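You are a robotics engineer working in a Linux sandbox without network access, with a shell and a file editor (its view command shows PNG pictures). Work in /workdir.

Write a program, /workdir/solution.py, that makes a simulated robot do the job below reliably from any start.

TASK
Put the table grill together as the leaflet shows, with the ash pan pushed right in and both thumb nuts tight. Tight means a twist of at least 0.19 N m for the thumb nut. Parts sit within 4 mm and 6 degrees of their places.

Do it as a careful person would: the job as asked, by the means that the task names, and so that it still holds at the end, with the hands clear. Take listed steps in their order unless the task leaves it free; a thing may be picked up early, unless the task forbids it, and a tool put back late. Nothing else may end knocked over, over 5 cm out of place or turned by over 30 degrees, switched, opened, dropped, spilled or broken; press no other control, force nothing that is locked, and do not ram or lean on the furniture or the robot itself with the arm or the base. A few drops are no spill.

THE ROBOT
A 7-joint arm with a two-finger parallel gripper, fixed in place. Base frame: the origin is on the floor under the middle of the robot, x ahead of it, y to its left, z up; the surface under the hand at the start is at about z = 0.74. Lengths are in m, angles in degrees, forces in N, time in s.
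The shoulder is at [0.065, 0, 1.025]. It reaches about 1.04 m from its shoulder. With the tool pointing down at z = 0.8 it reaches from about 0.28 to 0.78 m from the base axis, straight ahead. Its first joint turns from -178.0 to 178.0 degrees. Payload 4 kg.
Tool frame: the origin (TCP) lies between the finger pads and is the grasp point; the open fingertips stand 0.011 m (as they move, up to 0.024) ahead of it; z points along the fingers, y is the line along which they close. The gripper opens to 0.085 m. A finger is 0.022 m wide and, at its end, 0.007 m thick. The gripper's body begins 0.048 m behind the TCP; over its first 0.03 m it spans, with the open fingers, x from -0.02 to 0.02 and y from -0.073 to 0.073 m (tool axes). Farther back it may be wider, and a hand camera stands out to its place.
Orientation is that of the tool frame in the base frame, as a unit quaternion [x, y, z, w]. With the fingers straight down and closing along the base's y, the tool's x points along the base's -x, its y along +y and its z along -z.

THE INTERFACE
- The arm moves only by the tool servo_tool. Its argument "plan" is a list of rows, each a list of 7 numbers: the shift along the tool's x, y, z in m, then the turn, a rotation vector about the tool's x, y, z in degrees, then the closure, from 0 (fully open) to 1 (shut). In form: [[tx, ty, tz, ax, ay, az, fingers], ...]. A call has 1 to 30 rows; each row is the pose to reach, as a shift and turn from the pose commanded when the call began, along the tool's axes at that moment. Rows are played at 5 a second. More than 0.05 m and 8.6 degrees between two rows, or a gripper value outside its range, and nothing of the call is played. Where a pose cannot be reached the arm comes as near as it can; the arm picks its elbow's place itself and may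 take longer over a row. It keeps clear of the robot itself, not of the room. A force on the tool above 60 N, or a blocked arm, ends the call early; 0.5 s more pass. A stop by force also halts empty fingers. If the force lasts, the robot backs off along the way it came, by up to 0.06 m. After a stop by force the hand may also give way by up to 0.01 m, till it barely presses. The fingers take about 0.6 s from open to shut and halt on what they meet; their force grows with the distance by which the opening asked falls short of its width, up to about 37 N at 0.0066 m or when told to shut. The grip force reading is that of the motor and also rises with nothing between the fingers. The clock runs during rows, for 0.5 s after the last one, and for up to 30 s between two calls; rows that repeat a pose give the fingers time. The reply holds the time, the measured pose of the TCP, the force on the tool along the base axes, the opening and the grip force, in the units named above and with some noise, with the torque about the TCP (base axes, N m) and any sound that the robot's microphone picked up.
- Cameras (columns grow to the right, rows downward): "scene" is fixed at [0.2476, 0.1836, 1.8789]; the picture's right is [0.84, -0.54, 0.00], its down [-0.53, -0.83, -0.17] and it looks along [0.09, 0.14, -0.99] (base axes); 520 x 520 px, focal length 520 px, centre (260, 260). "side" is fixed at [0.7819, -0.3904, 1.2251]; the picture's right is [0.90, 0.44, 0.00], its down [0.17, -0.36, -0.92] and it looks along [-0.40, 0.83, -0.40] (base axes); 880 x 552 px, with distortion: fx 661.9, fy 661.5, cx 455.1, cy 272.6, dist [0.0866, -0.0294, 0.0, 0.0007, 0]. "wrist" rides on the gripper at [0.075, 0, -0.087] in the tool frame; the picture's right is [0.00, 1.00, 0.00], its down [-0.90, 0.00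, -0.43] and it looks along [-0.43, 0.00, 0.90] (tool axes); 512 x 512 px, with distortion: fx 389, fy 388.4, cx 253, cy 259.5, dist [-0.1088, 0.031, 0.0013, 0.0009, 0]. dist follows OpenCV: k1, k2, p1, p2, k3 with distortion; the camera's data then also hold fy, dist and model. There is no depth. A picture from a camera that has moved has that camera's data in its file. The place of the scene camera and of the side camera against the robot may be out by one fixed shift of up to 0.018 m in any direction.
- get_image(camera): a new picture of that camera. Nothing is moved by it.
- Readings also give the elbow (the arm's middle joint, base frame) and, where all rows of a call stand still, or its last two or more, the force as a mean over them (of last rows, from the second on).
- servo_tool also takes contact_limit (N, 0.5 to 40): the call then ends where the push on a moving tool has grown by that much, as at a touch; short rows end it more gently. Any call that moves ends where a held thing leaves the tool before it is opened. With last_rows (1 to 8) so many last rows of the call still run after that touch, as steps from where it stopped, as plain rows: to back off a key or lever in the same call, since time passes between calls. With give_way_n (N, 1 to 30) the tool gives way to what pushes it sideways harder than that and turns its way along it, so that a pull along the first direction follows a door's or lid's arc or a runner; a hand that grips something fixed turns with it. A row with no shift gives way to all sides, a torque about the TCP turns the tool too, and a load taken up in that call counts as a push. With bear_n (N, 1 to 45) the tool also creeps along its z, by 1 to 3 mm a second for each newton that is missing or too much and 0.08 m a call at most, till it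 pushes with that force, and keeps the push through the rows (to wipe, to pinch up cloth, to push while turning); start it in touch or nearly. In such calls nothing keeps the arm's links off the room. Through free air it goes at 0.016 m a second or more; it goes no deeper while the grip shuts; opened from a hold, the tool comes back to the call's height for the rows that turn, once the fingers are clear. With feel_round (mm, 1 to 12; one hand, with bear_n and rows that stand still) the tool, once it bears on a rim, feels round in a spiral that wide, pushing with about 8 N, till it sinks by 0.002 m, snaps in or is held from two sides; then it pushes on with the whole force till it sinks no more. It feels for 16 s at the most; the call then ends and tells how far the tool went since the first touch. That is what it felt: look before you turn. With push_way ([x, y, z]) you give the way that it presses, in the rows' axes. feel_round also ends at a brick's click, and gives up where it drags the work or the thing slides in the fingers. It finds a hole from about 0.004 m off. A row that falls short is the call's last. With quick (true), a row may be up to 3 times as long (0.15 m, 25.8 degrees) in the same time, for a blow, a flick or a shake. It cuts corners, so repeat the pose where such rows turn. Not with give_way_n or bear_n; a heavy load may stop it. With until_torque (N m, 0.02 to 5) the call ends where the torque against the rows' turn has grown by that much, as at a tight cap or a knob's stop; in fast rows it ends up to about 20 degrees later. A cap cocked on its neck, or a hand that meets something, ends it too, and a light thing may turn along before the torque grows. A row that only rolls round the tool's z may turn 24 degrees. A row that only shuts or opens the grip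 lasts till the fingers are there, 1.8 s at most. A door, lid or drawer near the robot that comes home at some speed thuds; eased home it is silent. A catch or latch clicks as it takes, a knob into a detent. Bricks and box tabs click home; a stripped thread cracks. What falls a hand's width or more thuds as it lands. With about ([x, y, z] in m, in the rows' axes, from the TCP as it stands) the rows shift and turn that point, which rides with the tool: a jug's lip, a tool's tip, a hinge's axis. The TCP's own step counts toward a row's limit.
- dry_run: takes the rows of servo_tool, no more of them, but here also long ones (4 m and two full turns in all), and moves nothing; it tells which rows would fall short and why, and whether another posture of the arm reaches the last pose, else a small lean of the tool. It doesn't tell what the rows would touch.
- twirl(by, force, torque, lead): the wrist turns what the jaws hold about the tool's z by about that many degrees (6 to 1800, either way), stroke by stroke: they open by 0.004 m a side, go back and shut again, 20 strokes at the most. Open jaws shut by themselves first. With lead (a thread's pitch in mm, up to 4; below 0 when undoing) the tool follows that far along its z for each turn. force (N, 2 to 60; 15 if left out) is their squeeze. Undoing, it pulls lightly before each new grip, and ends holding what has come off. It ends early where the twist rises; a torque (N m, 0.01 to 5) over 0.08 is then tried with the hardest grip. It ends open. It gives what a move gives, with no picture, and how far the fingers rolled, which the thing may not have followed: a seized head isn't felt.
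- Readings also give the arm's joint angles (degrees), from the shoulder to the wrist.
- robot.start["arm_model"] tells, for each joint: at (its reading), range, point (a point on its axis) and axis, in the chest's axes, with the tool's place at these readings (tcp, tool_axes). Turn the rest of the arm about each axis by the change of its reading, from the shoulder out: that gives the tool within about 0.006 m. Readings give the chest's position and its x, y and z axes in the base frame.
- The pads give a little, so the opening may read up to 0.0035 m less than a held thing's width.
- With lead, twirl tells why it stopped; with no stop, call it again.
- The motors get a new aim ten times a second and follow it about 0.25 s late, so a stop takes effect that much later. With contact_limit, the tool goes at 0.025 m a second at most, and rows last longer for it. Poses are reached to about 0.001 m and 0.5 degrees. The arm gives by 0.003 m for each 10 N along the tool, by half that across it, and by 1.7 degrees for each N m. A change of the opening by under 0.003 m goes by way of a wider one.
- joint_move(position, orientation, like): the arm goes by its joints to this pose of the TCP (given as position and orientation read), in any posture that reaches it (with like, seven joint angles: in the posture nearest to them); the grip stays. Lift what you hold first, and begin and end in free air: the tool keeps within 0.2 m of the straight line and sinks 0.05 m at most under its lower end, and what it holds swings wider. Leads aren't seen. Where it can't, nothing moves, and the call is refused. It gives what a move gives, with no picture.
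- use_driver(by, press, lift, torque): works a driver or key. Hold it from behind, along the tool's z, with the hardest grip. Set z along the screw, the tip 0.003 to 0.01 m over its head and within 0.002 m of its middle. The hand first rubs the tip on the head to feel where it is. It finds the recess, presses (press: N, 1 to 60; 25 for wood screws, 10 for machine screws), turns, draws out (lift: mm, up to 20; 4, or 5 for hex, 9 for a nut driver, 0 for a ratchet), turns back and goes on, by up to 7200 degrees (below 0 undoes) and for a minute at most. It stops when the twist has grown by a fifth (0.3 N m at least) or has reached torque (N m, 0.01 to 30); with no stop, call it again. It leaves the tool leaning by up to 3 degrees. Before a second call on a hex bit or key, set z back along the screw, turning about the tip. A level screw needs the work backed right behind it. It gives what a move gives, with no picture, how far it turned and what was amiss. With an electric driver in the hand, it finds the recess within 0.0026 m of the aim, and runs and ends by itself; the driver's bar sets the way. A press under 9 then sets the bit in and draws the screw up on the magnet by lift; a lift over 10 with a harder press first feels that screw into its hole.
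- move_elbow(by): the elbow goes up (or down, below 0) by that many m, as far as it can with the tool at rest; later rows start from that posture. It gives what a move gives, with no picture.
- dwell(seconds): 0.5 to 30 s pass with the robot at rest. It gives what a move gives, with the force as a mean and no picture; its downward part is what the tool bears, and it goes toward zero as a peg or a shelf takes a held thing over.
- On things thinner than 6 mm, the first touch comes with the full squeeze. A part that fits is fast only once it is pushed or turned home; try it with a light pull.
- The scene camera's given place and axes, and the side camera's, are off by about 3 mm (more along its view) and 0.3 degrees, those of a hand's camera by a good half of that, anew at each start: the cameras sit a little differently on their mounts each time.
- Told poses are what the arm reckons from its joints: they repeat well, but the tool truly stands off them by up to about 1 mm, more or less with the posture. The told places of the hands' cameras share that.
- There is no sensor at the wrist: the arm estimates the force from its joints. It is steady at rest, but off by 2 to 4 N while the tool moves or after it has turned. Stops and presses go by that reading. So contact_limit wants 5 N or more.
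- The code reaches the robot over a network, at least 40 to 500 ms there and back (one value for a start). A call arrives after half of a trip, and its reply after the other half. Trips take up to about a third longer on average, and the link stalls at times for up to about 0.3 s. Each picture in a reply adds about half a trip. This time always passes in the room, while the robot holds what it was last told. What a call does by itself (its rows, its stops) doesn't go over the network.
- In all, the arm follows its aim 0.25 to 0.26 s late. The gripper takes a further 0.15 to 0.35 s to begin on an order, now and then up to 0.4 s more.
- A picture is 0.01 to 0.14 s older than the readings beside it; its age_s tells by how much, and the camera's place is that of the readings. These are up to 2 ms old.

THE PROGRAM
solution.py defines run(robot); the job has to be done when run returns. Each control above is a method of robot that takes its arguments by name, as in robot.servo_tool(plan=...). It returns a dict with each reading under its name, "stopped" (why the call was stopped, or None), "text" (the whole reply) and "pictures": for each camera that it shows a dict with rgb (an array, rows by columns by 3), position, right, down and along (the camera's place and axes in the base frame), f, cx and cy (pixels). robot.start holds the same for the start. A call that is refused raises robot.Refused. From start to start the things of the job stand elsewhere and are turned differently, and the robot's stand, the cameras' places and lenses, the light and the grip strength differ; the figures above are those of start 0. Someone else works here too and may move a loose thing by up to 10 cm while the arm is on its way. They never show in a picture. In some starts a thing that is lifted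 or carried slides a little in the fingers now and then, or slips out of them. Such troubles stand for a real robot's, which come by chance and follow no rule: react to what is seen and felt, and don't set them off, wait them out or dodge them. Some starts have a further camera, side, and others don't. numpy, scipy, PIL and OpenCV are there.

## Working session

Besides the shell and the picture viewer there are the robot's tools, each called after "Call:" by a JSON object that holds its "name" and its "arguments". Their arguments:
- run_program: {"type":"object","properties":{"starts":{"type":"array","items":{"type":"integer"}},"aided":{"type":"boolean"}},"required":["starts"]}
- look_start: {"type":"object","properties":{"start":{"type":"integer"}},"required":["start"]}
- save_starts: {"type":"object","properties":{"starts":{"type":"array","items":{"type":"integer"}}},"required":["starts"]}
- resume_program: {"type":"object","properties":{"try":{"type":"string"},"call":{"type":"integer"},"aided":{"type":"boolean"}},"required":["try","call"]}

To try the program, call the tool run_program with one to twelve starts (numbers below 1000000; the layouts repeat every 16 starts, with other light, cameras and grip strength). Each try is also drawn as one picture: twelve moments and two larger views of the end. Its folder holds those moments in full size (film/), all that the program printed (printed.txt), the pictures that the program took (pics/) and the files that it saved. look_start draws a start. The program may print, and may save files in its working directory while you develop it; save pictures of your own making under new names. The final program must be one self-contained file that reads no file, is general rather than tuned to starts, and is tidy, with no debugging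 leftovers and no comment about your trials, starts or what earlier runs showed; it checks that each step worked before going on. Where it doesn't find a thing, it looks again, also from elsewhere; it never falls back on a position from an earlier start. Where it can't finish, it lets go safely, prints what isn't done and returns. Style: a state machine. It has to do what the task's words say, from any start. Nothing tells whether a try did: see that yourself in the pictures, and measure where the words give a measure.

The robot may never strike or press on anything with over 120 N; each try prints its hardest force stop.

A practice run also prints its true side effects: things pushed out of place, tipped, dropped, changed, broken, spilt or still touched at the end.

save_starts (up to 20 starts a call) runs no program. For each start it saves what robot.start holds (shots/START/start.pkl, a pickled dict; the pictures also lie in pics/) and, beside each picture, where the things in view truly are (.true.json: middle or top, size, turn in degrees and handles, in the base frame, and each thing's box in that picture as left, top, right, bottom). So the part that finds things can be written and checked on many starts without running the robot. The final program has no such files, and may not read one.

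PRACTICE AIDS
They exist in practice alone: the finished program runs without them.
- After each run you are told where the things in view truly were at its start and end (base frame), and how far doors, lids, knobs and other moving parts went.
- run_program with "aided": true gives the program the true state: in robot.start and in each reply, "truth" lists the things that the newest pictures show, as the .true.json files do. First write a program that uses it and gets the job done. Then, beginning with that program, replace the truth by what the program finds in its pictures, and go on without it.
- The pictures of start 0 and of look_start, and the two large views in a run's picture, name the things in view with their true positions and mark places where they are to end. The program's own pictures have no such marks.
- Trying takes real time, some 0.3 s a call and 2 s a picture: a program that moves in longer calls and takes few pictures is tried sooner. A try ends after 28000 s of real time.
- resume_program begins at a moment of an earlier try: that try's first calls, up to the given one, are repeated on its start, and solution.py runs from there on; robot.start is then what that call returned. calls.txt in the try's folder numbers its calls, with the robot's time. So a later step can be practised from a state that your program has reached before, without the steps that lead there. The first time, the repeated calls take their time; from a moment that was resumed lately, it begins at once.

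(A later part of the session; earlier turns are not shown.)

```bash
cd /workdir/dev; cat src/e_parts.py src/f_plan.py
```

```text
# -------------------------------------------------------------------- the parts

class Grip:
    """A way to hold a part: the tool's pose in the part's frame, and how good it is."""

    def __init__(self, tip, yaw, lean, width, play, cost):
        self.width, self.opening = width * MM, min(width + play, 85) * MM
        self.tip = fingertip(self.width)
        lift = 0.008 * abs(np.sin(np.radians(lean)))
        self.pose = (shift(*np.array(tip) * MM) @ shift(z=lift) @ pointing_down(yaw)
                     @ turn("y", lean) @ shift(z=-self.tip))
        self.lean, self.cost = lean, cost

    def rolled(self, degrees):
        """The tool's pose, rolled about the fingertips; the part follows as they shut."""
        return self.pose @ shift(z=self.tip) @ turn("x", degrees) @ shift(z=-self.tip)


def grips(tips, yaws, width, play=16, cost=0.0, leans=(0, 12, -12, 24, -24, 36, -36), best=0):
    """Grips with the fingertips at places in mm, the camera's side turned by the yaws."""
    return [Grip(tip, yaw, lean, width, play, cost + abs(lean - best) / 16)
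            for tip in tips for yaw in yaws for lean in leans]


def slanted(tips, yaw, width, leans=(45, 35, 55), cost=0.0):
    """Grips that point down and along a yaw, the camera above or below."""
    return [grip for side in (1, -1) for grip in grips(
        tips, [yaw + 90 - 90 * side], width, 20, cost, [side * lean for lean in leans], side * leans[0])]


def seat(x, y, z, yaw=0):
    return shift(x * MM, y * MM, z * MM) @ turn("z", yaw)


class Kind:
    """A kind of part: its shape, its seats in the fire box, and its grips.

    `turns` is the turn after which it looks the same, `entry` the way (in the
    box's frame) from its seat to where it is lined up, `short` how far above its
    seat the fingers must let go, `rests` how it may then lie in the seat, and
    `nudges` the shifts in mm with which it is tried after each miss.
    """

    def __init__(self, name, shape, turns, seats=(), entry=(0, 0, 0), short=1, fitting=(), fetching=(), rolls=(0,),
                 rests=(np.eye(4),), nudges=((0, 0, 0), (0, 0, 0), (1, 0, 0), (-1, 0, 0), (0, 1, 0), (0, -1, 0))):
        self.name, self.shape, self.turns, self.seats = name, shape, turns, seats
        self.entry, self.short = np.array(entry) * MM, short * MM
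        self.fitting, self.grips, self.rolls = list(fitting), [*fitting, *fetching], rolls
        self.rests, self.nudges = rests, nudges
        self.upright, self.lies, self.own_frame, self.becomes = self, [self], np.eye(4), None

    def toppled(self, tilt, becomes, righting, fetching=()):
        """Adds a way in which the part may lie; held by a righting grip, a quarter turn makes it what it `becomes`."""
        shape, own_frame = self.shape.laid(tilt)
        kind = Kind(self.name, shape, 180, fitting=righting, fetching=fetching)
        kind.upright, kind.own_frame, kind.becomes = self, own_frame, becomes
        self.lies.append(kind)
        return kind

    def righted(self, held):
        """The pose in the tool's frame of a toppled part, counted as it will stand after the quarter turn."""
        poses = [held @ self.own_frame @ turn("z", yaw) @ inv(self.becomes.own_frame)
                 for yaw in range(0, 360, self.upright.turns)]
        return min(poses, key=lambda pose: pose[2, 2])


BOX = Kind("fire box", FIRE_BOX, 360, fetching=[
    *grips([(0, -57.5, 74)], (0, 180), 5, play=24, leans=(0,)),
    *grips([(0, 62, 74)], (0, 180), 14, play=22, leans=(0,), cost=0.3)])
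ASH_PAN = Kind(
    "ash pan", PAN, 360, [seat(0, -18, 22)], entry=(0, -124, 3),
    nudges=[(0, 0, 0), (0, 0, 0), (0, 0, 2.5), (0, 0, -2.5), (2, 0, 0), (-2, 0, 0)],
    fitting=[*grips([(0, -58.5, 3.5)], [-90], 28, leans=(-12, -18, -24), best=-24),
             *grips([(0, -58.5, 3.5)], [90], 28, leans=(14, 24, 34), best=24, cost=0.6)],
    fetching=[*grips([(0, -61, 4)], (90, -90), 28, leans=(0,), cost=1),
              *grips([(0, 68.5, 4)], (0, 180), 3, play=22, cost=2.5, leans=(0, 20, -20)),
              *grips([(63, 0, 4), (-63, 0, 4)], (90, -90), 3, play=22, cost=2.5, leans=(0, 20, -20))])
FIRE_BRICK = Kind(
    "fire brick", BRICK, 180, [seat(87, 0, 50), seat(-87, 0, 50)], entry=(0, 0, 65), short=23,
    fitting=grips([(0, 0, 34)], (90, -90), 14, leans=(0,)),
    fetching=grips([(0, y, 26) for y in (0, 20, -20)], (90, -90), 14, play=22, cost=1),
    rolls=(0, 8, -8, 16, -16))
COAL_GRATE = Kind(
    "coal grate", GRATE, 180, [seat(0, 0, 50)], entry=(0, 0, 66),
    fitting=grips([(0, 0, 10)], (90, -90), 8, leans=(0, 12, -12)),
    fetching=[*grips([(0, 0, 10)], (90, -90), 8, leans=(24, -24, 36, -36)),
              *grips([(0, 0, 10)], (0, 180), 40, cost=1)])
GRILL_HANDLE = Kind(
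    "handle", HANDLE, 360, [seat(145, 0, 105), seat(-145, 0, 105, 180)], entry=(0, 0, 27),
    rests=[shift(0.023) @ turn("y", tip) @ shift(-0.023) for tip in (0, 6.5, 12.5)],
    fitting=[*grips([(32, 0, 5.5)], [180], 70, leans=(0, 12, -12)),
             *grips([(32.2, 0, 6.5)], (90, -90), 21.5, cost=1.2, leans=(0, 12, -12))],
    fetching=[*grips([(32, 0, 5.5)], (0, 180), 70, cost=1), *grips([(32.2, 0, 6.5)], (90, -90), 21.5, cost=1)])
THUMB_NUT = Kind(
    "thumb nut", NUT, 30, [seat(132, 0, 109), seat(-132, 0, 109)], entry=(0, 0, 28),
    fitting=grips([(0, 0, 7)], [0], 26, leans=(0,)),
    fetching=grips([(0, 0, 3)], [0], 26, leans=(12, -12, 24, -24, 36, -36, 48)))
WIND_SHIELD = Kind(
    "wind shield", SHIELD, 360, [seat(0, 46.9, 75)], entry=(0, 0, 42),
    fitting=[*grips([(25, 16.1, 65)], [0], 3, play=24, leans=(0, 12, -12)),
             *grips([(-25, 16.1, 65)], [180], 3, play=24, leans=(0, 12, -12))],
    fetching=grips([(x, 16.1, 65) for x in (0, 30, -30)], (0, 180), 3, play=30, cost=1),
    rolls=(0, 8, -8, 16, -16, 22, -22))
COOKING_GRID = Kind(
    "cooking grid", GRID, 180, [seat(0, 0, 96)], entry=(0, 0, 22),
    fitting=[*grips([(0, -36.2, 8)], (0, 180), 4, leans=(0, 12, -12)),
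             *grips([(0, -36.2, 8)], (90, -90), 40, cost=0.8, leans=(0, 12, -12))],
    fetching=grips([(0, -36.2, 8)], (90, -90), 40, cost=1))
BRICK_ON_END = FIRE_BRICK.toppled(
    turn("x", 90), FIRE_BRICK, slanted([(0, -2, 58)], 90, 14),
    grips([(0, 0, 80)], (90, -90), 14, play=22, cost=1, leans=(0, 20, -20)))
FIRE_BRICK.toppled(
    turn("y", 90), BRICK_ON_END, slanted([(0, 6, 4)], -90, 46) + slanted([(0, -6, 4)], 90, 46),
    grips([(0, 0, 3.5)], (90, -90), 46, cost=1))
WIND_SHIELD.toppled(
    turn("x", -90), WIND_SHIELD,
    slanted([(x, 0, 7.5) for x in (103.6, -103.6)], -90, 3)
    + slanted([(x, 22, 7.5) for x in (103.6, -103.6)], -90, 3, leans=(25, 15), cost=1),
    grips([(x, 0, 7.5) for x in (103.6, -103.6)], (90, -90), 3, play=22, cost=1))
LETTING_GO = 7 * MM
STEPS = [ASH_PAN, FIRE_BRICK, COAL_GRATE, GRILL_HANDLE, THUMB_NUT, WIND_SHIELD, COOKING_GRID]

LEAFLET = Kind("leaflet", Shape([block("paper", 210, (0, 300), (-3, 0))], spacing=12), 360)
LEAFLET_LEAN = turn("x", 62)


def leaflet_stencil():
    """The lower rows of the leaflet: ruled lines, dark drawings and blank paper."""
    def row(height, spans, weight):
        points = [(u * MM, height * MM, 0) for span in spans for u in np.arange(*span, 8)]
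        return grouped(moved(LEAFLET_LEAN, points), np.tile(weight, (len(points), 1)), 40)

    level, upright = (-0.3, 0, 0, 0), (0.3, 0, 0, 0)
    return [*row(8, [(-200, 200)], level), *row(97, [(-200, 200)], level),
            *row(48, [(-130, -68), (60, 145)], (0, 0, 0.5, 0)),
            *row(48, [(-200, -150), (-45, 10), (190, 205)], (0, 0, -0.5, -0.2)),
            *row(48, [(65, 140)], upright), *row(48, [(23, 24), (178, 179), (-58, -57)], (0, 0, 0, 0.3))]


class Thing:
    """One thing on the table; `seated` once it is in its place in the box; `burden` is the price of moving it."""

    def __init__(self, kind, pose):
        self.kind, self.pose = kind, pose
        self.seated, self.burden = False, 3.0

    @property
    def shape(self):
        return self.kind.shape

    def twins(self, pose=None):
        """Its pose, and those in which it looks the same."""
        pose = self.pose if pose is None else pose
        return [pose @ turn("z", yaw) for yaw in range(0, 360, self.kind.turns)]

    def equals(self, pose=None):
        """The twins that are as good as each other: a toppled part must get its old top back."""
        return self.twins(pose)[:1 if self.kind.becomes else None]

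    def found_at(self, kind, pose):
        """Takes the likeliest twin of a pose: the least turned, and a newly fallen top away from the old place."""
        def unlikeliness(twin):
            if kind is self.kind:
                return apart(twin, self.pose)[1]
            own = twin @ kind.own_frame
            turned = min(apart(own, old)[1] for old in Thing(kind.upright, self.pose @ self.kind.own_frame).twins())
            return turned - 20 * np.sign(own[:2, 2] @ (twin - self.pose)[:2, 3])

        self.pose, self.kind = min(Thing(kind, pose).twins(), key=unlikeliness), kind

    def footprint(self, pose=None, below=0.099):
        """Points round the outline, seen from above, of what lies below a height."""
        corners = moved(self.pose if pose is None else pose, self.shape.corners.reshape(-1, 3))
        return outline_of(corners[corners[:, 2] < corners[:, 2].min() + below, :2])


def outline_of(points):
    hull = cv2.convexHull(points.astype(np.float32))[:, 0]
    return np.vstack([np.linspace(a, b, int(norm(b - a) / 0.02) + 1, endpoint=False)
                      for a, b in zip(hull, np.roll(hull, -1, 0))])


def depth_inside(outline, points):
    """How far points lie inside a convex outline; below zero outside it."""
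    sides = unit(np.roll(outline, -1, 0) - outline)
    inward = sides[:, ::-1] * [-1, 1]
    return (points @ inward.T - (inward * outline).sum(1)).min(-1)


def placed(things):
    return [(thing.shape, thing.pose) for thing in things]


def gap(first, first_pose, second, second_pose, far=0.03):
    """About how far apart two shapes are, up to `far`; below zero if they overlap."""
    nearest = far
    for shape, other, relative in ((first, second, inv(first_pose) @ second_pose),
                                   (second, first, inv(second_pose) @ first_pose)):
        points = moved(relative, other.points)
        corners = shape.corners.reshape(-1, 3)
        points = points[((points > corners.min(0) - far) & (points < corners.max(0) + far)).all(1)]
        if len(points):
            nearest = min(nearest, shape.distance(points).min())
    return nearest


LEAST_MERIT = 0.68
LEAST_QUALITY = 0.3


def fit_in_fingers(shape, guess, view, pads, play, blockers):
    """The likeliest fit of a held part: where it was, a little off, or slid far between the pads."""
    def fit(unsure, pitch=0, side=0):
        start = pads @ turn("y", pitch) @ shift(y=side * MM) @ inv(pads) @ guess
        return Match(shape, start, [view], unsure, pads, blockers)

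    def likelihood(match):
        distance, angle = apart(pads, match.pose @ inv(guess) @ pads)
        return match.quality * np.sqrt(min(1, match.count / max(matches[0].count, 1))) - 8 * distance - 0.006 * angle

    steady = spread(0.4, 0.3, 0.4, min(play, 0.3), 0.5, min(play, 0.3))
    matches = [fit(steady), fit(spread(2.2, 0.3, 2.2, play, 3, min(play, 0.6)))]
    if max(match.quality for match in matches) < 0.65:
        matches += [fit(steady, side=side) for side in (-0.6, 0.6)]
    if max(match.quality for match in matches) < 0.5:
        matches += [fit(spread(5, 0.3, 5, play, 3, 0.2), pitch) for pitch in (-24, -12, 0, 12, 24)]
    return max(matches, key=likelihood)


def find(kind, chart, others, count=1, near=None):
    """Fits of a kind of part to a chart, clear of other things, as (merit, match), best first.

    `near` is a pose that it is thought to have, and how far from it to look.
    """
    taken = [other.footprint(below=1 if other.kind is LEAFLET else 0.099)
             for other in others if other.kind is BOX or not other.seated]
    allowed = np.all([chart.off_floor, *(depth_inside(outline, chart.cells) < 0 for outline in taken)], axis=0)
    if near:
        allowed = allowed & (norm(chart.cells - near[0][:2, 3], axis=2) < near[1])
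    candidates = chart.search(stencil_of(kind.shape), count + 5, kind.turns, allowed)
    if near:
        candidates.append((0.4, on_table(*near[0][:2, 3], yaw_of(near[0]))))
    found = []
    for score, guess in candidates:
        outline = Thing(kind, guess).footprint()
        if score < 0.25 or any(depth_inside(other, outline).max() > 0.006 for other in taken):
            continue
        shown = [view.sees(guess, kind.shape.points, placed(others)).mean() for view in chart.views]
        order = np.argsort([-share / norm(view.camera[:3, 3] - guess[:3, 3]) ** 2
                            for share, view in zip(shown, chart.views)])
        match = Match(kind.shape, guess, [chart.views[k] for k in order[:3]], spread(4, 4, 0, 0, 0, 3),
                      blockers=placed(others))
        found.append(((match.quality + 0.5 * score) * min(1, 0.5 + max(shown)), match))
    kept = []
    for merit, match in sorted(found, key=lambda entry: -entry[0]):
        outline = Thing(kind, match.pose).footprint()
        if all(depth_inside(Thing(kind, other.pose).footprint(), np.vstack([outline, outline.mean(0)])).max() < 0.003
               for _, other in kept):
            kept.append((merit, match))
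    return kept
# --------------------------------------------------------------------- planning

APPROACH = 0.085
FIRST_ROLL = 60


def backed_off(tool, distance=APPROACH):
    return tool @ shift(z=-distance)


def effort(*poses):
    """A price for the hardest of some tool poses; infinite out of reach."""
    worst = np.max([strain(pose) for pose in poses], axis=0)
    return np.where(worst < 0.95, 1.5 * worst ** 2, np.inf)


def hand_gap(tool, opening, shape, pose):
    return gap(hand_shape(round(opening / MM)), tool, shape, pose)


@functools.lru_cache(maxsize=None)
def seatings(kind, index):
    """The grips that fit into the box at a seat, each with the part's pose in the box."""
    earlier = [(FIRE_BOX, np.eye(4))] + [
        (other.shape, place) for other in STEPS[:STEPS.index(kind)] for place in other.seats]
    return [(grip, place) for grip in kind.fitting for place in Thing(kind, kind.seats[index]).twins()
            if all(hand_gap(raised(place, kind.short) @ grip.pose, grip.width + LETTING_GO, *other) > MM
                   for other in earlier)]


def rectangle_gap(points, half, front, back):
    """How far points (complex numbers) are outside a rectangle of the box's frame."""
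    x, y = np.abs(points.real) - half, np.maximum(front - points.imag, points.imag - back)
    return np.hypot(np.maximum(x, 0), np.maximum(y, 0)) + np.minimum(np.maximum(x, y), 0)


def level_poses(places):
    """Poses on the table for an array of x, y and yaw."""
    poses = np.tile(np.eye(4), (*places.shape[:-1], 1, 1))
    cos, sin = np.cos(np.radians(places[..., 2])), np.sin(np.radians(places[..., 2]))
< truncated lines 301-314 >
...vstack([outline, thing.pose[:2, 3]]))
    body = rectangle_gap(local, 0.105, -0.06, 0.068).min(-1)
    blocked = body.min(-1) < np.minimum(margin, body[..., 0] - 0.001)
    corners = moved(thing.pose, thing.shape.corners)
    tall = corners[corners[..., 2].max(1) > TABLE + 0.019].reshape(-1, 3)
    if thing.kind is not ASH_PAN and len(tall):
        length = 0.37 if tall[:, 2].max() > TABLE + 0.035 else 0.25
        end = seen_from(ways[..., -1, :], outline if thing.kind is LEAFLET else outline_of(tall[:, :2]))
        blocked |= np.minimum(rectangle_gap(end, 0.075, -0.2, 0), rectangle_gap(end, 0.04, -length, 0)).min(-1) < margin
    end = local[..., -1, :]
    room = np.minimum(rectangle_gap(end, 0.105, -0.06, 0.068), rectangle_gap(end, 0.19, -0.03, 0.03))
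    if thing.kind is LEAFLET:
        brackets = rectangle_gap(local, 0.168, -0.018, 0.018).min(-1)
        blocked |= brackets.min(-1) < np.minimum(0.004, brackets[..., 0] - 0.001)
        return blocked, np.clip(1 - room.min(-1) / 0.06, 0, 1) * 3
    return blocked, np.clip(1 - room[..., -1] / 0.085, 0, 1) * 2


class Scene:
    """What is known to stand on the table, and what the hand can do among it."""

    def __init__(self):
        self.things = []
        self.box = self.table = self.box_way = None
        self.slides = 0

    def others(self, thing):
        return [other for other in self.things if other is not thing]

    def without(self, thing):
        scene = copy.copy(self)
        scene.things = self.others(thing)
        return scene

    def outline_table(self, chart):
        """The table is sure to be under all things, and between them where no floor is seen."""
        points = np.vstack([thing.footprint(below=0.01) for thing in self.things])
        for leaflet in (thing for thing in self.things if thing.kind is LEAFLET):
            axes = turn("z", yaw_of(leaflet.pose))[:2, :2]
            cells, spans = chart.cells[chart.bare], points @ axes
            inside = ((cells @ axes > spans.min(0)) & (cells @ axes < spans.max(0))).all(1)
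            points = np.vstack([points, cells[inside]])
        self.table = outline_of(points)

    def loose(self, kind=None):
        return [thing for thing in self.things if thing.kind.seats and not thing.seated and kind in (None, thing.kind)]

    def clear(self, shape, pose, ignored=None, extra=0.0):
        """Whether a shape at this pose keeps its distance from the table and from things."""
        if moved(pose, shape.points)[:, 2].min() < TABLE + MM + extra:
            return False
        return all(gap(shape, pose, thing.shape, thing.pose) > extra + (
            0.012 if thing.kind is LEAFLET else MM if thing.seated else 0.004) for thing in self.others(ignored))

    def hand_clear(self, tool, opening, ignored=None, extra=0.0):
        return self.clear(hand_shape(round(opening / MM)), tool, ignored, extra)

    def can_pick(self, thing, grip, tool):
        return (all(self.hand_clear(backed_off(tool, back), grip.opening, thing) and
                    hand_gap(backed_off(tool, back), grip.opening, thing.shape, thing.pose) > MM
                    for back in (0, 0.025, 0.055, APPROACH))
                and self.hand_clear(tool, grip.width, thing))

    def pickups(self, thing, choice, pose=None):
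        """Ways to take a thing that are in reach, as (cost, grip, its pose, roll), cheapest first."""
        ways = [(grip, twin, roll) for grip in choice for twin in thing.equals(pose) for roll in thing.kind.rolls]
        tools = np.array([twin @ grip.rolled(roll) for grip, twin, roll in ways]).reshape(-1, 4, 4)
        costs = effort(tools, backed_off(tools, 0.03)) + np.abs(posture(tools)[2]) / 400
        options = [(cost + way[0].cost + abs(way[2]) / 7, *way) for cost, way in zip(costs, ways) if cost < np.inf]
        return sorted(options, key=lambda option: option[0])

    def pickup(self, thing, choice):
        """The cheapest way to take a thing with the hand clear of the rest, or None; grips may have prices."""
        options = [(cost + (choice[grip] if isinstance(choice, dict) else 0), grip, twin, roll)
                   for cost, grip, twin, roll in self.pickups(thing, choice)]
        for cost, grip, twin, roll in sorted(options, key=lambda option: option[0]):
            if self.can_pick(thing, grip, twin @ grip.rolled(roll)):
                return cost, grip, twin, roll
        return None

    def way_out(self, thing, tool, opening):
        """The shortest level step that takes a gripped part out from under the box's brackets and handles."""
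        def free_above(step):
            return all(gap(thing.shape, shift(*step + height * UP) @ thing.pose, other.shape, other.pose) > 3 * MM
                       for height in np.arange(0.012, 0.13, 0.012) for other in self.things if other.seated)

        def free_way(step):
            return all(strain(move @ tool) < 1 and self.hand_clear(move @ tool, opening, thing, -MM)
                       and self.clear(thing.shape, move @ thing.pose, thing)
                       for move in (shift(*share * step + 0.002 * UP) for share in (0.5, 1)))

        steps = [distance * heading(angle) for distance in (0.02, 0.04, 0.07) for angle in range(0, 360, 45)]
        if free_above(0 * UP):
            return 0 * UP
        return next((step for step in steps if free_way(step) and free_above(1.3 * step) and free_above(step)), 0 * UP)

    def seating_cost(self, thing, place, held, opening):
        """The price of putting a part, held like this, at a pose in the box; infinite if it can't be done."""
        kind = thing.kind
        tools = [self.box.pose @ shift(*offset) @ place @ inv(held) for offset in (kind.short * UP, kind.entry)]
        if not all(self.hand_clear(tool, opening, thing, -0.5 * MM) for tool in tools):
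            return np.inf
        roll = posture(tools[0])[2]
        return float(effort(*tools)) + (abs(roll - FIRST_ROLL) / 60 if kind is THUMB_NUT else abs(roll) / 400)

    def usable_grips(self, thing, index):
        """The grips with which a part can be seated, with their prices."""
        prices = {}
        for grip, place in seatings(thing.kind, index):
            cost = self.seating_cost(thing, place, inv(grip.pose), grip.width + LETTING_GO)
            if cost < prices.get(grip, np.inf):
                prices[grip] = cost
        return prices

    def relocation(self, thing, *wanted):
        """A grip that takes a thing to a free spot, and the first of the wanted choices that it allows there."""
        pickups = [self.pickup(thing, [grip for grip in thing.kind.grips if grip.lean == lean])
                   for lean in {grip.lean for grip in thing.kind.grips}]
        for choice in wanted:
            for _, grip, _, _ in sorted(filter(None, pickups), key=lambda pickup: pickup[0]):
                if self.free_spot(thing, inv(grip.pose), grip.opening, choice) is not None:
                    return [grip], choice
        return None

    def righting(self, thing):
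        """A grip with which a toppled part can be turned by a quarter and set down, as a move like a relocation."""
        for _, grip, twin, _ in self.pickups(thing, thing.kind.fitting):
            if (self.can_pick(thing, grip, twin @ grip.pose)
                    and self.righting_spot(thing, inv(grip.pose), grip.opening) is not None):
                return [grip], thing.kind.fitting
        return None

    def righting_spot(self, thing, held, opening):
        after = Thing(thing.kind.becomes, thing.pose)
        return self.without(thing).best_spot(after, thing.kind.righted(held), opening, after.kind.fitting)

    def best_spot(self, thing, held, opening, wanted):
        """A free spot that allows a wanted grip, else one that allows any."""
        spot = self.free_spot(thing, held, opening, wanted)
        return self.free_spot(thing, held, opening, thing.kind.grips) if spot is None else spot

    def free_spot(self, thing, held, opening, wanted):
        """A pose on the table where the held part can be set down and taken up with a wanted grip."""
        near = thing.pose[:2, 3]
        low, high = self.table.min(0), self.table.max(0)
        places = np.array(list(itertools.product(*(np.arange(a, b, 0.025) for a, b in zip(low, high)), range(0, 360, 20))))
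        places = places[depth_inside(self.table, places[:, :2]) > 0.015]
        poses = level_poses(places)
        tools = poses @ inv(held)
        costs = effort(tools, raised(tools, 0.05)) + 4 * norm(places[:, :2] - near, axis=1)
        costs += 25 * np.maximum(0.07 - depth_inside(self.table, places[:, :2]), 0)
        twins = thing.equals(np.eye(4))
        costs += np.min([effort(poses @ twin @ grip.pose) + grip.cost
                         for grip in wanted for twin in twins[::max(len(twins) // 2, 1)]], axis=0)
        outline = thing.footprint(np.eye(4))
        outlines = outline @ poses[:, :2, :2].transpose(0, 2, 1) + places[:, None, :2]
        costs[depth_inside(self.table, outlines).min(1) < 0] = np.inf
        for other in self.others(thing):
            inside = -depth_inside(other.footprint(below=1), outlines).max(1)
            around = other.footprint(below=1).mean(0) - places[:, :2]
            covered = depth_inside(outline, np.einsum("nji,nj->ni", poses[:, :2, :2], around)) > 0
            room = 0.06 if other.kind in (BOX, LEAFLET) else 0.04
            costs += np.where((inside < 0.015) | covered, np.inf, 30 * np.maximum(room - inside, 0))
        spots = (k for k in np.argsort(costs)[:np.isfinite(costs).sum()]
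                 if self.box_way is None or not hindrance(self.box_way, Thing(thing.kind, poses[k]), 0.02)[0])
        for k in itertools.islice(spots, 400):
            if self.hand_clear(tools[k], opening, thing) and any(
                    self.can_take_at(thing, poses[k], grip, twin) for _, grip, twin, roll in
                    self.pickups(thing, wanted, poses[k])[:6] if not roll):
                return poses[k]
        return None

    def can_take_at(self, thing, pose, grip, twin):
        before, thing.pose = thing.pose, pose
        possible = self.can_pick(thing, grip, twin @ grip.pose)
        thing.pose = before
        return possible

    def box_plans(self):
        """Ways to slide the box to where all can be fitted, as (cost, way, grip, things in the way), best first."""
        start = np.r_[self.box.pose[:2, 3], yaw_of(self.box.pose)]
        shifts = np.arange(-6, 7) * 0.03
        moves = np.array(list(itertools.product(shifts, shifts, np.arange(-15, 16) * 10.0)))
        poses = level_poses(start + moves)
        feet = poses[:, :2, :2] @ [[0.09, 0.09, -0.09, -0.09], [0.05, -0.05, 0.05, -0.05]] + poses[:, :2, 3:]
        kept = (depth_inside(self.table, feet.transpose(0, 2, 1)).min(1) > 0.005) | ~moves.any(1)
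        moves, poses = moves[kept], poses[kept]
        costs = (2.0 + 2.0 * self.slides) * moves.any(1) + 10 * norm(moves[:, :2], axis=1) + np.abs(moves[:, 2]) / 90
        for kind in STEPS:
            for index in range(len(kind.seats)):
                costs += np.min([effort(poses @ place @ grip.pose, poses @ shift(*kind.entry) @ place @ grip.pose)
                                 + grip.cost for grip, place in seatings(kind, index)], axis=0)
                kept = costs < np.inf
                moves, poses, costs = moves[kept], poses[kept], costs[kept]
        share = np.linspace(0, 1, 17)
        early, late = np.minimum(2 * share, 1), np.maximum(2 * share - 1, 0)
        orders = np.array([[share, share, share], [early, early, late], [late, late, early]]).transpose(0, 2, 1)
        ways = (start + moves[:, None, None] * orders).reshape(-1, len(share), 3)
        costs = (costs[:, None] + [0, 0.2, 0.2]).ravel()
        blockers, margins = {}, np.repeat(np.where(moves.any(1), 0.016, 0.005), len(orders))
        for thing in self.others(self.box):
            blockers[thing], cramped = hindrance(ways, thing, margins)
            costs += cramped + np.where(blockers[thing], np.inf if thing.kind is LEAFLET else thing.burden, 0)
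        for k in np.argsort(costs)[:np.isfinite(costs).sum()]:
            in_the_way = [thing for thing, blocked in blockers.items() if blocked[k]]
            grip = self.box_grip(ways[k]) if np.ptp(ways[k], axis=0).any() else None
            if grip or not np.ptp(ways[k], axis=0).any():
                yield costs[k], ways[k], grip, in_the_way

    def box_plan(self):
        """Of the best few plans, the one that leaves the fewest parts out of the hand's reach."""
        rated = []
        for cost, way, grip, in_the_way in itertools.islice(self.box_plans(), 0, 60, 3):
            after, pose = Scene(), level_poses(way)[-1]
            after.things = [Thing(BOX, pose), *(thing for thing in self.things if thing.kind is LEAFLET)]
            shut_in = []
            for kind in STEPS:
                shut_in += [thing for thing in self.loose(kind) if thing not in in_the_way
                            and grip and not after.pickup(thing, kind.grips)]
                after.things += [Thing(kind, pose @ place) for place in kind.seats]
            rated.append((cost + sum(thing.burden for thing in shut_in), way, grip, in_the_way + shut_in))
            if not shut_in:
                break
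        if not rated:
            raise Trouble("there is no place for the fire box")
        return min(rated, key=lambda plan: plan[0])[1:]

    def box_grip(self, way):
        """The grip by which the box can be led along a way, or None."""
        options = []
        for grip in BOX.grips:
            tools = level_poses(way) @ grip.pose
            cost = effort(*tools, backed_off(tools[0], 0.04), backed_off(tools[-1], 0.04)) + grip.cost
            if cost < np.inf and np.abs(np.diff(posture(tools)[2])).max() < 90 and all(
                    self.hand_clear(tool, grip.opening, self.box) for tool in tools[::4]):
                options.append((cost, grip))
        return min(options, key=lambda option: option[0])[1] if options else None

    def route(self, start, roll, goal, opening, thing=None, held=None):
        """The lowest way from one tool pose to another that keeps hand and load clear, as legs."""
        def free(way, extra):
            return all(self.hand_clear(tool, opening, thing, extra) and
                       (held is None or self.clear(thing.shape, tool @ held, thing, extra)) for tool in way)

        lowest = min(max(start[2, 3], goal[2, 3]), TABLE + 0.24)
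        for height, widest in itertools.product(np.arange(lowest, TABLE + 0.34, 0.03), (0.7, 0.55)):
            ends = [within_reach(raised(pose, max(height - pose[2, 3], 0))) for pose in (start, goal)]
            way = swing(*ends, roll, widest)
            if free(way, 0.012):
                break
        legs = [straight(start, ends[0]), way, straight(ends[1], goal)]
        return [leg for leg in legs if len(leg) > 9 or apart(leg[0], leg[-1])[0] > 0.002]
```

```bash
cd /workdir/dev; cat src/a_geometry.py src/b_shapes.py src/d_arm.py
```

```text
"""Puts the table grill together in the leaflet's order.

Every part is found by matching its shape to pictures of the hand camera, is
measured again in the fingers, set in place under a force guard and looked at
afterwards. Lengths are in metres, except in the part drawings (millimetres).
"""
import copy
import functools
import itertools

import cv2
import numpy as np
from scipy.spatial.transform import Rotation

MM = 0.001
TABLE = 0.74
inv = np.linalg.inv
norm = np.linalg.norm


class Trouble(Exception):
    """A step did not go as planned."""


# ---------------------------------------------------------------- poses (4 x 4)

def frame(rotation=np.eye(3), position=(0, 0, 0)):
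    pose = np.eye(4)
    pose[:3, :3], pose[:3, 3] = rotation, position
    return pose


def shift(x=0.0, y=0.0, z=0.0):
    return frame(position=(x, y, z))


def turn(axis, degrees):
    return frame(Rotation.from_euler(axis, degrees, degrees=True).as_matrix())


def twist(step):
    """The pose for a shift and a rotation vector (radians)."""
    return frame(Rotation.from_rotvec(step[3:]).as_matrix(), step[:3])


def untwist(pose):
    return np.r_[pose[:3, 3], Rotation.from_matrix(pose[:3, :3]).as_rotvec()]


def on_table(x, y, yaw):
    return shift(x, y, TABLE) @ turn("z", yaw)


def pointing_down(yaw=0.0):
    """The tool straight down, its x (the camera's side) turned by yaw."""
    return turn("z", yaw) @ turn("x", 180)


def raised(pose, height):
    return shift(z=height) @ pose


def moved(pose, points):
    return np.asarray(points) @ pose[:3, :3].T + pose[:3, 3]


def yaw_of(pose):
    return np.degrees(np.arctan2(pose[1, 0], pose[0, 0]))


def wrap(degrees):
    return (degrees + 180) % 360 - 180


def unit(vectors):
    return vectors / np.maximum(norm(vectors, axis=-1, keepdims=True), 1e-12)


def heading(degrees):
    return np.array([np.cos(np.radians(degrees)), np.sin(np.radians(degrees)), 0.0])


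def apart(first, second):
    """The distance and the angle (degrees) between two poses."""
    step = untwist(inv(first) @ second)
    return norm(step[:3]), np.degrees(norm(step[3:]))


def between(first, second, share):
    return first @ twist(share * untwist(inv(first) @ second))
# ----------------------------------------------------------------------- shapes

SLABS = unit(np.array([[1, 0, 0], [0, 1, 0], [0, 0, 1], [1, 1, 0], [1, -1, 0],
                       [1, 0, 1], [1, 0, -1], [0, 1, 1], [0, 1, -1]], float))


def block(paint, x, y, z, rounding=(0, 0, 0)):
    """A solid from its spans in mm; a single number spans to both sides of zero."""
    spans = np.array([sorted(span) if np.ndim(span) else (-span, span) for span in (x, y, z)]) * MM
    return paint, spans.mean(1), np.diff(spans)[:, 0] / 2, np.array(rounding) * MM


def post(paint, x, y, r, z):
    return block(paint, (x - r, x + r), (y - r, y + r), z, (r, r, 0))


def both(draw):
    """A drawing and its mirror image."""
    return [solid for sign in (1, -1) for solid in draw(lambda *span: tuple(sign * np.array(span)))]


def straight_edges(middle, half, rounding, spacing):
    for k, (i, j) in enumerate(((1, 2), (0, 2), (0, 1))):
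        length = half[k] - rounding[k]
        if length < 1.2 * MM:
            continue
        count = max(1, round(2 * length / spacing))
        places = ((np.arange(count) + 0.5) / count * 2 - 1) * length
        axes, bevel = np.eye(3), min(rounding[i], rounding[j])
        for a, b, place in itertools.product((axes[i], -axes[i]), (axes[j], -axes[j]), places):
            yield middle + (a + b) * (half - bevel) + axes[k] * place, axes[k], a, b, [bevel] * 3


def curved_edges(middle, half, rounding, spacing):
    if np.count_nonzero(rounding) != 2 or rounding.max() < 2.2 * MM:
        return
    axis = np.eye(3)[rounding.argmin()]
    count = 4 * max(3, round(2 * rounding.max() / spacing))
    for angle, end in itertools.product((np.arange(count) + 0.5) * 2 * np.pi / count, (axis, -axis)):
        out = np.cos(angle) * np.roll(axis, 1) + np.sin(angle) * np.roll(axis, 2)
        point = middle + end * half + np.sign(out) * (half - rounding) + out * rounding
        yield point, np.cross(axis, out), out, end, [0] * 3


class Shape:
    """A rigid thing: rounded blocks, with points sampled along their edges."""

    def __init__(self, solids, holes=(), spacing=4.0):
        self.solids, self.spacing, self.paints = solids, spacing, [solid[0] for solid in solids]
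        self.middles, self.halves, rounding = (np.array([s[k] for s in solids]) for k in (1, 2, 3))
        self.depths = ((self.halves - rounding) @ np.abs(SLABS).T
                       + norm(rounding[:, None] * SLABS, axis=2))
        self.skin = 0.1 * rounding.max(1, keepdims=True) + 0.1 * MM
        edges = np.array([e for s in solids for e in straight_edges(*s[1:], spacing * MM)])
        edges = np.array([*edges[self.creased(edges)],
                          *(e for s in solids for e in curved_edges(*s[1:], spacing * MM)),
                          *(e for s in holes for e in curved_edges(*s[1:], spacing * MM) if e[3][2] > 0)])
        self.cores, self.tangents, self.first, self.second, self.bevels = edges.transpose(1, 0, 2)
        self.points = self.cores + self.bevels * unit(self.first + self.second)
        signs = np.array(list(itertools.product((-1, 1), repeat=3)))
        self.corners = self.middles[:, None] + self.halves[:, None] * signs

    def laid(self, tilt):
        """The shape as it lies on the plane z = 0 after quarter turns, and where its own frame then is."""
        corners = moved(tilt, self.corners.reshape(-1, 3))
        rest = shift(*(-(corners.min(0) + corners.max(0))[:2] / 2), -corners[:, 2].min()) @ tilt
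        axes = np.abs(np.round(tilt[:3, :3]))
        return Shape([(paint, moved(rest, middle), axes @ half, axes @ rounding)
                      for paint, middle, half, rounding in self.solids], spacing=self.spacing), rest

    def creased(self, edges):
        """Which edge points are edges of the whole, not flush joints."""
        cores, _, first, second, bevels = edges.transpose(1, 0, 2)
        filled = 0
        for a, b in itertools.product((-0.1 * MM, 0.1 * MM), repeat=2):
            probes = cores + (bevels + a) * first + (bevels + b) * second
            filled = filled + (np.abs(probes[:, None] - self.middles) < self.halves).all(2).any(1)
        return filled % 2 == 1

    def outline(self, eye):
        """The edge points as seen from the eye, and which of them make a line."""
        across = unit(np.cross(self.tangents, eye - self.cores))
        across *= np.sign((across * (self.first + self.second)).sum(1, keepdims=True))
        rim = ((across * self.first).sum(1) > 0) & ((across * self.second).sum(1) >= 0)
        points = np.where(rim[:, None], self.cores + self.bevels * across, self.points)
        return points, rim | (self.bevels[:, 0] < 1.6 * MM)

    def hides(self, points, eye):
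        """Which points lie behind the shape, seen from the eye."""
        pace = (eye - points) @ SLABS.T
        pace = np.where(np.abs(pace) < 1e-9, 1e-9, pace)[:, None]
        centre = (self.middles @ SLABS.T - (points @ SLABS.T)[:, None]) / pace
        spread = (self.depths - self.skin) / np.abs(pace)
        return (np.maximum((centre - spread).max(2), 0.002) < (centre + spread).min(2)).any(1)

    def distance(self, points):
        """About how far points are from the shape; below zero inside it."""
        offsets = (points @ SLABS.T)[:, None] - self.middles @ SLABS.T
        return (np.abs(offsets) - self.depths).max(2).min(1)


FIRE_BOX = Shape([
    block("black", 100, 60, (18, 22)), block("black", 100, (55, 60), (18, 105)),
    block("black", 100, (-60, -55), (48, 105)), block("black", 75, (66, 69), (72, 95)),
    block("black", 75, (60, 69), (72, 75)),
    *both(lambda x: [
        block("black", x(95, 100), 60, (18, 105)), block("black", x(66, 100), 60, (18, 48)),
        block("black", x(66, 95), 55, (18, 50)), block("black", x(76, 79), (48, 55), (50, 78)),
        block("black", x(76, 79), (-55, -48), (50, 78)), block("black", x(100, 109), (28, 60), (71, 75)),
        block("black", x(100, 168), 18, (100, 105)), post("steel", *x(132), 0, 3, (105, 122)),
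        post("steel", *x(110), 0, 2.5, (105, 113)),
        post("black", *x(82), 44, 9, (0, 18)), post("black", *x(82), -44, 9, (0, 18))])], spacing=6)
PAN = Shape([
    block("steel", 63, (-43, 68.5), (0, 4), (2, 2, 2)), block("steel", 59, (67, 70), (2.5, 20), (1, 1, 1)),
    *both(lambda x: [block("steel", x(61.5, 64.3), (-38, 65), (2.5, 20), (1, 1, 1))]),
    block("steel", 74, (-45.3, -42), (0, 28), (1, 1, 1)),
    block("wood", 14, (-70, -45.3), (3, 23), (2.5, 2.5, 2.5))])
BRICK = Shape([block("wood", 7, 53, (2.3, 43.7)), block("wood", 4.7, 53, (0, 46))])
GRATE = Shape([
    *both(lambda s: [block("black", 74, s(44.5, 53), (0, 8)), block("black", s(65.5, 74), 53, (0, 8))]),
    *(block("black", (x - 4.3, x + 4.3), 53, (0, 8)) for x in 17.4 * np.arange(-3, 4)),
    block("black", 4, 20, (8, 26))], spacing=6)
HANDLE = Shape([
    block("steel", (-43, 22), 14, (0, 4)), block("steel", (21.5, 43), 35, (0, 4)),
    block("wood", (21.5, 43), 35, (4, 24), (3, 3, 3))],
    holes=[post(None, -35, 0, 3.8, (0, 4)), post(None, -13, 0, 3.8, (0, 4))], spacing=3)
NUT = Shape([post("brass", 0, 0, 13, (6, 16)), post("brass", 0, 0, 6, (0, 6))],
            holes=[post(None, 0, 0, 3, (0, 16))], spacing=2)
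SHIELD = Shape([
    block("steel", 105, (14.7, 17.5), (0, 95)),
    *both(lambda x: [block("steel", x(102.3, 105), 17.5, (0, 95))])])
GRID = Shape([
    *both(lambda y: [block("steel", 90.5, y(48, 53), (0, 5), (0, 2.5, 2.5)),
                     block("steel", 20, y(34.2, 38.2), (4.5, 27.3), (1.5, 1.5, 1.5))]),
    *(block("steel", (x - 1.7, x + 1.7), 49, (1, 4.4), (1.7, 0, 1.7))
      for x in 12.7 * np.arange(-7, 8))], spacing=6)


def fingertip(width):
    """How far the fingertips stand ahead of the TCP at an opening."""
    return np.sqrt(0.0575 ** 2 - (0.037 - (0.0853 - width) / 2) ** 2) - 0.033


@functools.lru_cache(maxsize=None)
def hand_shape(opening, with_body=True):
    """The gripper at an opening in whole millimetres, in the tool's frame."""
    inner, tip = opening / 2, fingertip(opening * MM) / MM
    fingers = both(lambda y: [
        block("black", 11, y(inner, inner + 7.5), (tip - 38, tip)),
        block("black", 11, y(inner + 7, inner + 12), (tip - 38, tip - 10)),
        block("black", 14, y(inner + 7, inner + 19), (tip - 56, tip - 24)),
        block("black", 20, y(max(inner - 6, min(inner, 14)), inner + 31), (tip - 66, tip - 40))])
    body = [block("black", 20, 66, (-95, -56)), block("black", 46, 46, (-330, -75), (46, 46, 0)),
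            block("black", (-70, -35), 25, (-135, -90)), block("black", (35, 95), 24, (-130, -78)),
            block("black", (35, 88), 48, (-178, -140))]
    return Shape(fingers + body * with_body, spacing=9)
# ---------------------------------------------------------------------- the arm

SHOULDER = np.array([0.065, 0.0, 1.025])
UPPER_ARM, FOREARM, HAND = 0.4208, 0.3143, 0.3095
FULL_OPENING = 0.0853
LONGEST_REACH = 0.722
PAD_WIDTH = 0.022


def wrist_of(pose):
    """The wrist's centre, counted from the shoulder."""
    return pose[..., :3, 3] - HAND * pose[..., :3, 2] - SHOULDER


def bearing(point):
    return np.degrees(np.arctan2(point[1] - SHOULDER[1], point[0] - SHOULDER[0]))


def radius(point):
    return norm(point[:2] - SHOULDER[:2])


def posture(pose):
    """Reach, wrist bend and wrist roll (degrees) of tool poses, elbow upright."""
    wrist = wrist_of(pose)
    reach = norm(wrist, axis=-1)
    line = unit(wrist)
    rise = unit(np.array([0, 0, 1.0]) - line * line[..., 2:])
    foot = (UPPER_ARM ** 2 - FOREARM ** 2 + reach ** 2) / (2 * reach)
    height = np.sqrt(np.maximum(UPPER_ARM ** 2 - foot ** 2, 0))
    forearm = unit(wrist - line * foot[..., None] - rise * height[..., None])
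    bend = np.arccos(np.clip((forearm * pose[..., :3, 2]).sum(-1), -1, 1))
    roll = np.arctan2((forearm * pose[..., :3, 1]).sum(-1),
                      (forearm * pose[..., :3, 0]).sum(-1))
    return reach, np.degrees(bend), np.degrees(roll)


def strain(pose):
    """0 for poses that the arm takes with ease, 1 at the end of its range."""
    reach, bend, roll = posture(pose)
    return np.maximum.reduce([(reach - 0.66) / (LONGEST_REACH - 0.66), (0.36 - reach) / 0.08,
                              (bend - 100) / 12, (30 - bend) / 18,
                              (np.abs(roll) - 140) / 28, np.zeros_like(reach)])


def yaw_and_lean(pose):
    """Splits the tool's orientation into a turn about the vertical and a lean."""
    axis = np.cross([0, 0, -1.0], pose[:3, 2])
    lean = unit(axis) * np.arctan2(norm(axis), -pose[2, 2])
    return yaw_of(frame(Rotation.from_rotvec(-lean).as_matrix()) @ pose), lean


def within_reach(pose):
    """The pose, drawn towards the shoulder if the arm is too short for it."""
    wrist = wrist_of(pose)
    room = np.sqrt(max(LONGEST_REACH ** 2 - wrist[2] ** 2, 0))
    excess = max(norm(wrist[:2]) - room, 0)
    return shift(*(-excess * unit(wrist[:2]))) @ pose


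def straight(start, goal):
    return [between(start, goal, share) for share in np.linspace(0, 1, 9)]


def swing(start, goal, roll, widest):
    """A way round the shoulder that does not wind the wrist past its stop."""
    ends = []
    for pose in (start, goal):
        yaw, lean = yaw_and_lean(pose)
        place = pose[:3, 3]
        wrist = bearing(wrist_of(pose) + SHOULDER)
        ends.append(np.r_[bearing(place), radius(place), place[2], wrist + wrap(yaw - wrist), lean])
    ends[0][3] += 360 * round((roll - ends[0][3] + ends[0][0]) / 360)
    way = []
    for share in np.linspace(0, 1, 25):
        angle, out, height, yaw, *lean = ends[0] + share * (ends[1] - ends[0])
        out -= max(out - widest, 0) * min(1, 4 * share, 4 * (1 - share))
        place = np.r_[SHOULDER[:2] + out * heading(angle)[:2], height]
        pose = frame(Rotation.from_rotvec(lean).as_matrix(), place) @ pointing_down(yaw)
        way.append(within_reach(pose))
    return way


def paced(way, step, angle):
    """Rows along a way, at most step and angle apart, eased at both ends."""
    gaps = np.array([apart(a, b) for a, b in zip(way, way[1:])])
    marks = np.r_[0, np.cumsum(np.maximum(gaps[:, 0] / step, gaps[:, 1] / angle) + 1e-9)]
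    for count in range(1, 300):
        pace = np.minimum(1, 0.4 * np.minimum(np.arange(count) + 1, count - np.arange(count)))
        if pace.sum() >= marks[-1]:
            break
    places = np.interp(np.cumsum(pace) / pace.sum() * marks[-1], marks, np.arange(len(way)))
    return [between(way[k], way[k + 1], place - k)
            for place, k in zip(places, np.minimum(places.astype(int), len(way) - 2))]


def closure_for(width):
    return float(np.clip(1 - width / FULL_OPENING, 0, 1))


class Arm:
    """Moves the tool in base coordinates and keeps the latest readings."""

    def __init__(self, robot):
        self.robot = robot
        self.closure = 0.0
        self.note(robot.start)

    def note(self, reply):
        self.pose = frame(Rotation.from_quat(reply["orientation"]).as_matrix(), reply["position"])
        self.width, self.torque, self.time = reply["width"], reply["wrist_torque"], reply["time_s"]
        self.swivel, self.roll = reply["joint angles"][2], reply["joint angles"][6]
        self.stopped = reply["stopped"]
        return reply

    def row(self, pose):
        step = untwist(inv(self.pose) @ pose)
        return [float(value) for value in (*step[:3], *np.degrees(step[3:]), self.closure)]

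    def play(self, poses, **options):
        """Runs through the poses; tells whether it got to the end."""
        for first in range(0, len(poses), 30):
            plan = [self.row(pose) for pose in poses[first:first + 30]]
            self.note(self.robot.servo_tool(plan=plan, **options))
            if self.stopped:
                return False
        return True

    def follow(self, legs, step=0.04, angle=7.5):
        rows = [pose for way in legs for pose in paced(way, step, angle)]
        if not self.play(rows + rows[-1:]):
            raise Trouble(f"the arm was stopped: {self.stopped}")

    def go(self, goal, step=0.03, angle=6.0):
        self.follow([straight(self.pose, goal)], step, angle)

    def draw_back(self, goal):
        """Goes towards a pose clear of the work, but not up to where the arm meets the robot's head."""
        self.go(within_reach(raised(goal, min(TABLE + 0.32 - goal[2, 3], 0))), 0.02)

    def settle(self, goal, tolerance=0.5 * MM):
        """Takes out what is left between the tool and a pose in free air."""
        for _ in range(3):
            distance, angle = apart(self.pose, goal)
            if distance < tolerance and angle < 0.35:
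                return
            self.go(goal, 0.015, 3.0)
        if apart(self.pose, goal)[0] > 4 * MM:
            raise Trouble("the arm does not reach its pose")

    def feel(self, goal, limit=6.0, step=2.5 * MM):
        """Moves slowly until a touch; tells whether the way was free."""
        distance, angle = apart(self.pose, goal)
        count = int(np.ceil(max(distance / step, angle / 2, 1)))
        rows = [between(self.pose, goal, k / count) for k in range(1, count + 1)]
        return self.play(rows, contact_limit=limit)

    def open_to(self, width):
        self.closure = closure_for(width)
        self.play([self.pose])

    def twist_in_fingers(self, thickness):
        """By how many degrees about the vertical a gripped wall has pried the fingers apart."""
        angle = np.arctan2(self.width, PAD_WIDTH) - np.arcsin(thickness / np.hypot(self.width, PAD_WIDTH))
        return np.sign(self.torque[2]) * max(np.degrees(angle), 0)

    def raise_elbow(self):
        """Keeps the elbow upright, as the planning takes it to be."""
        if abs(self.swivel) > 30:
            self.note(self.robot.move_elbow(by=0.2))
```

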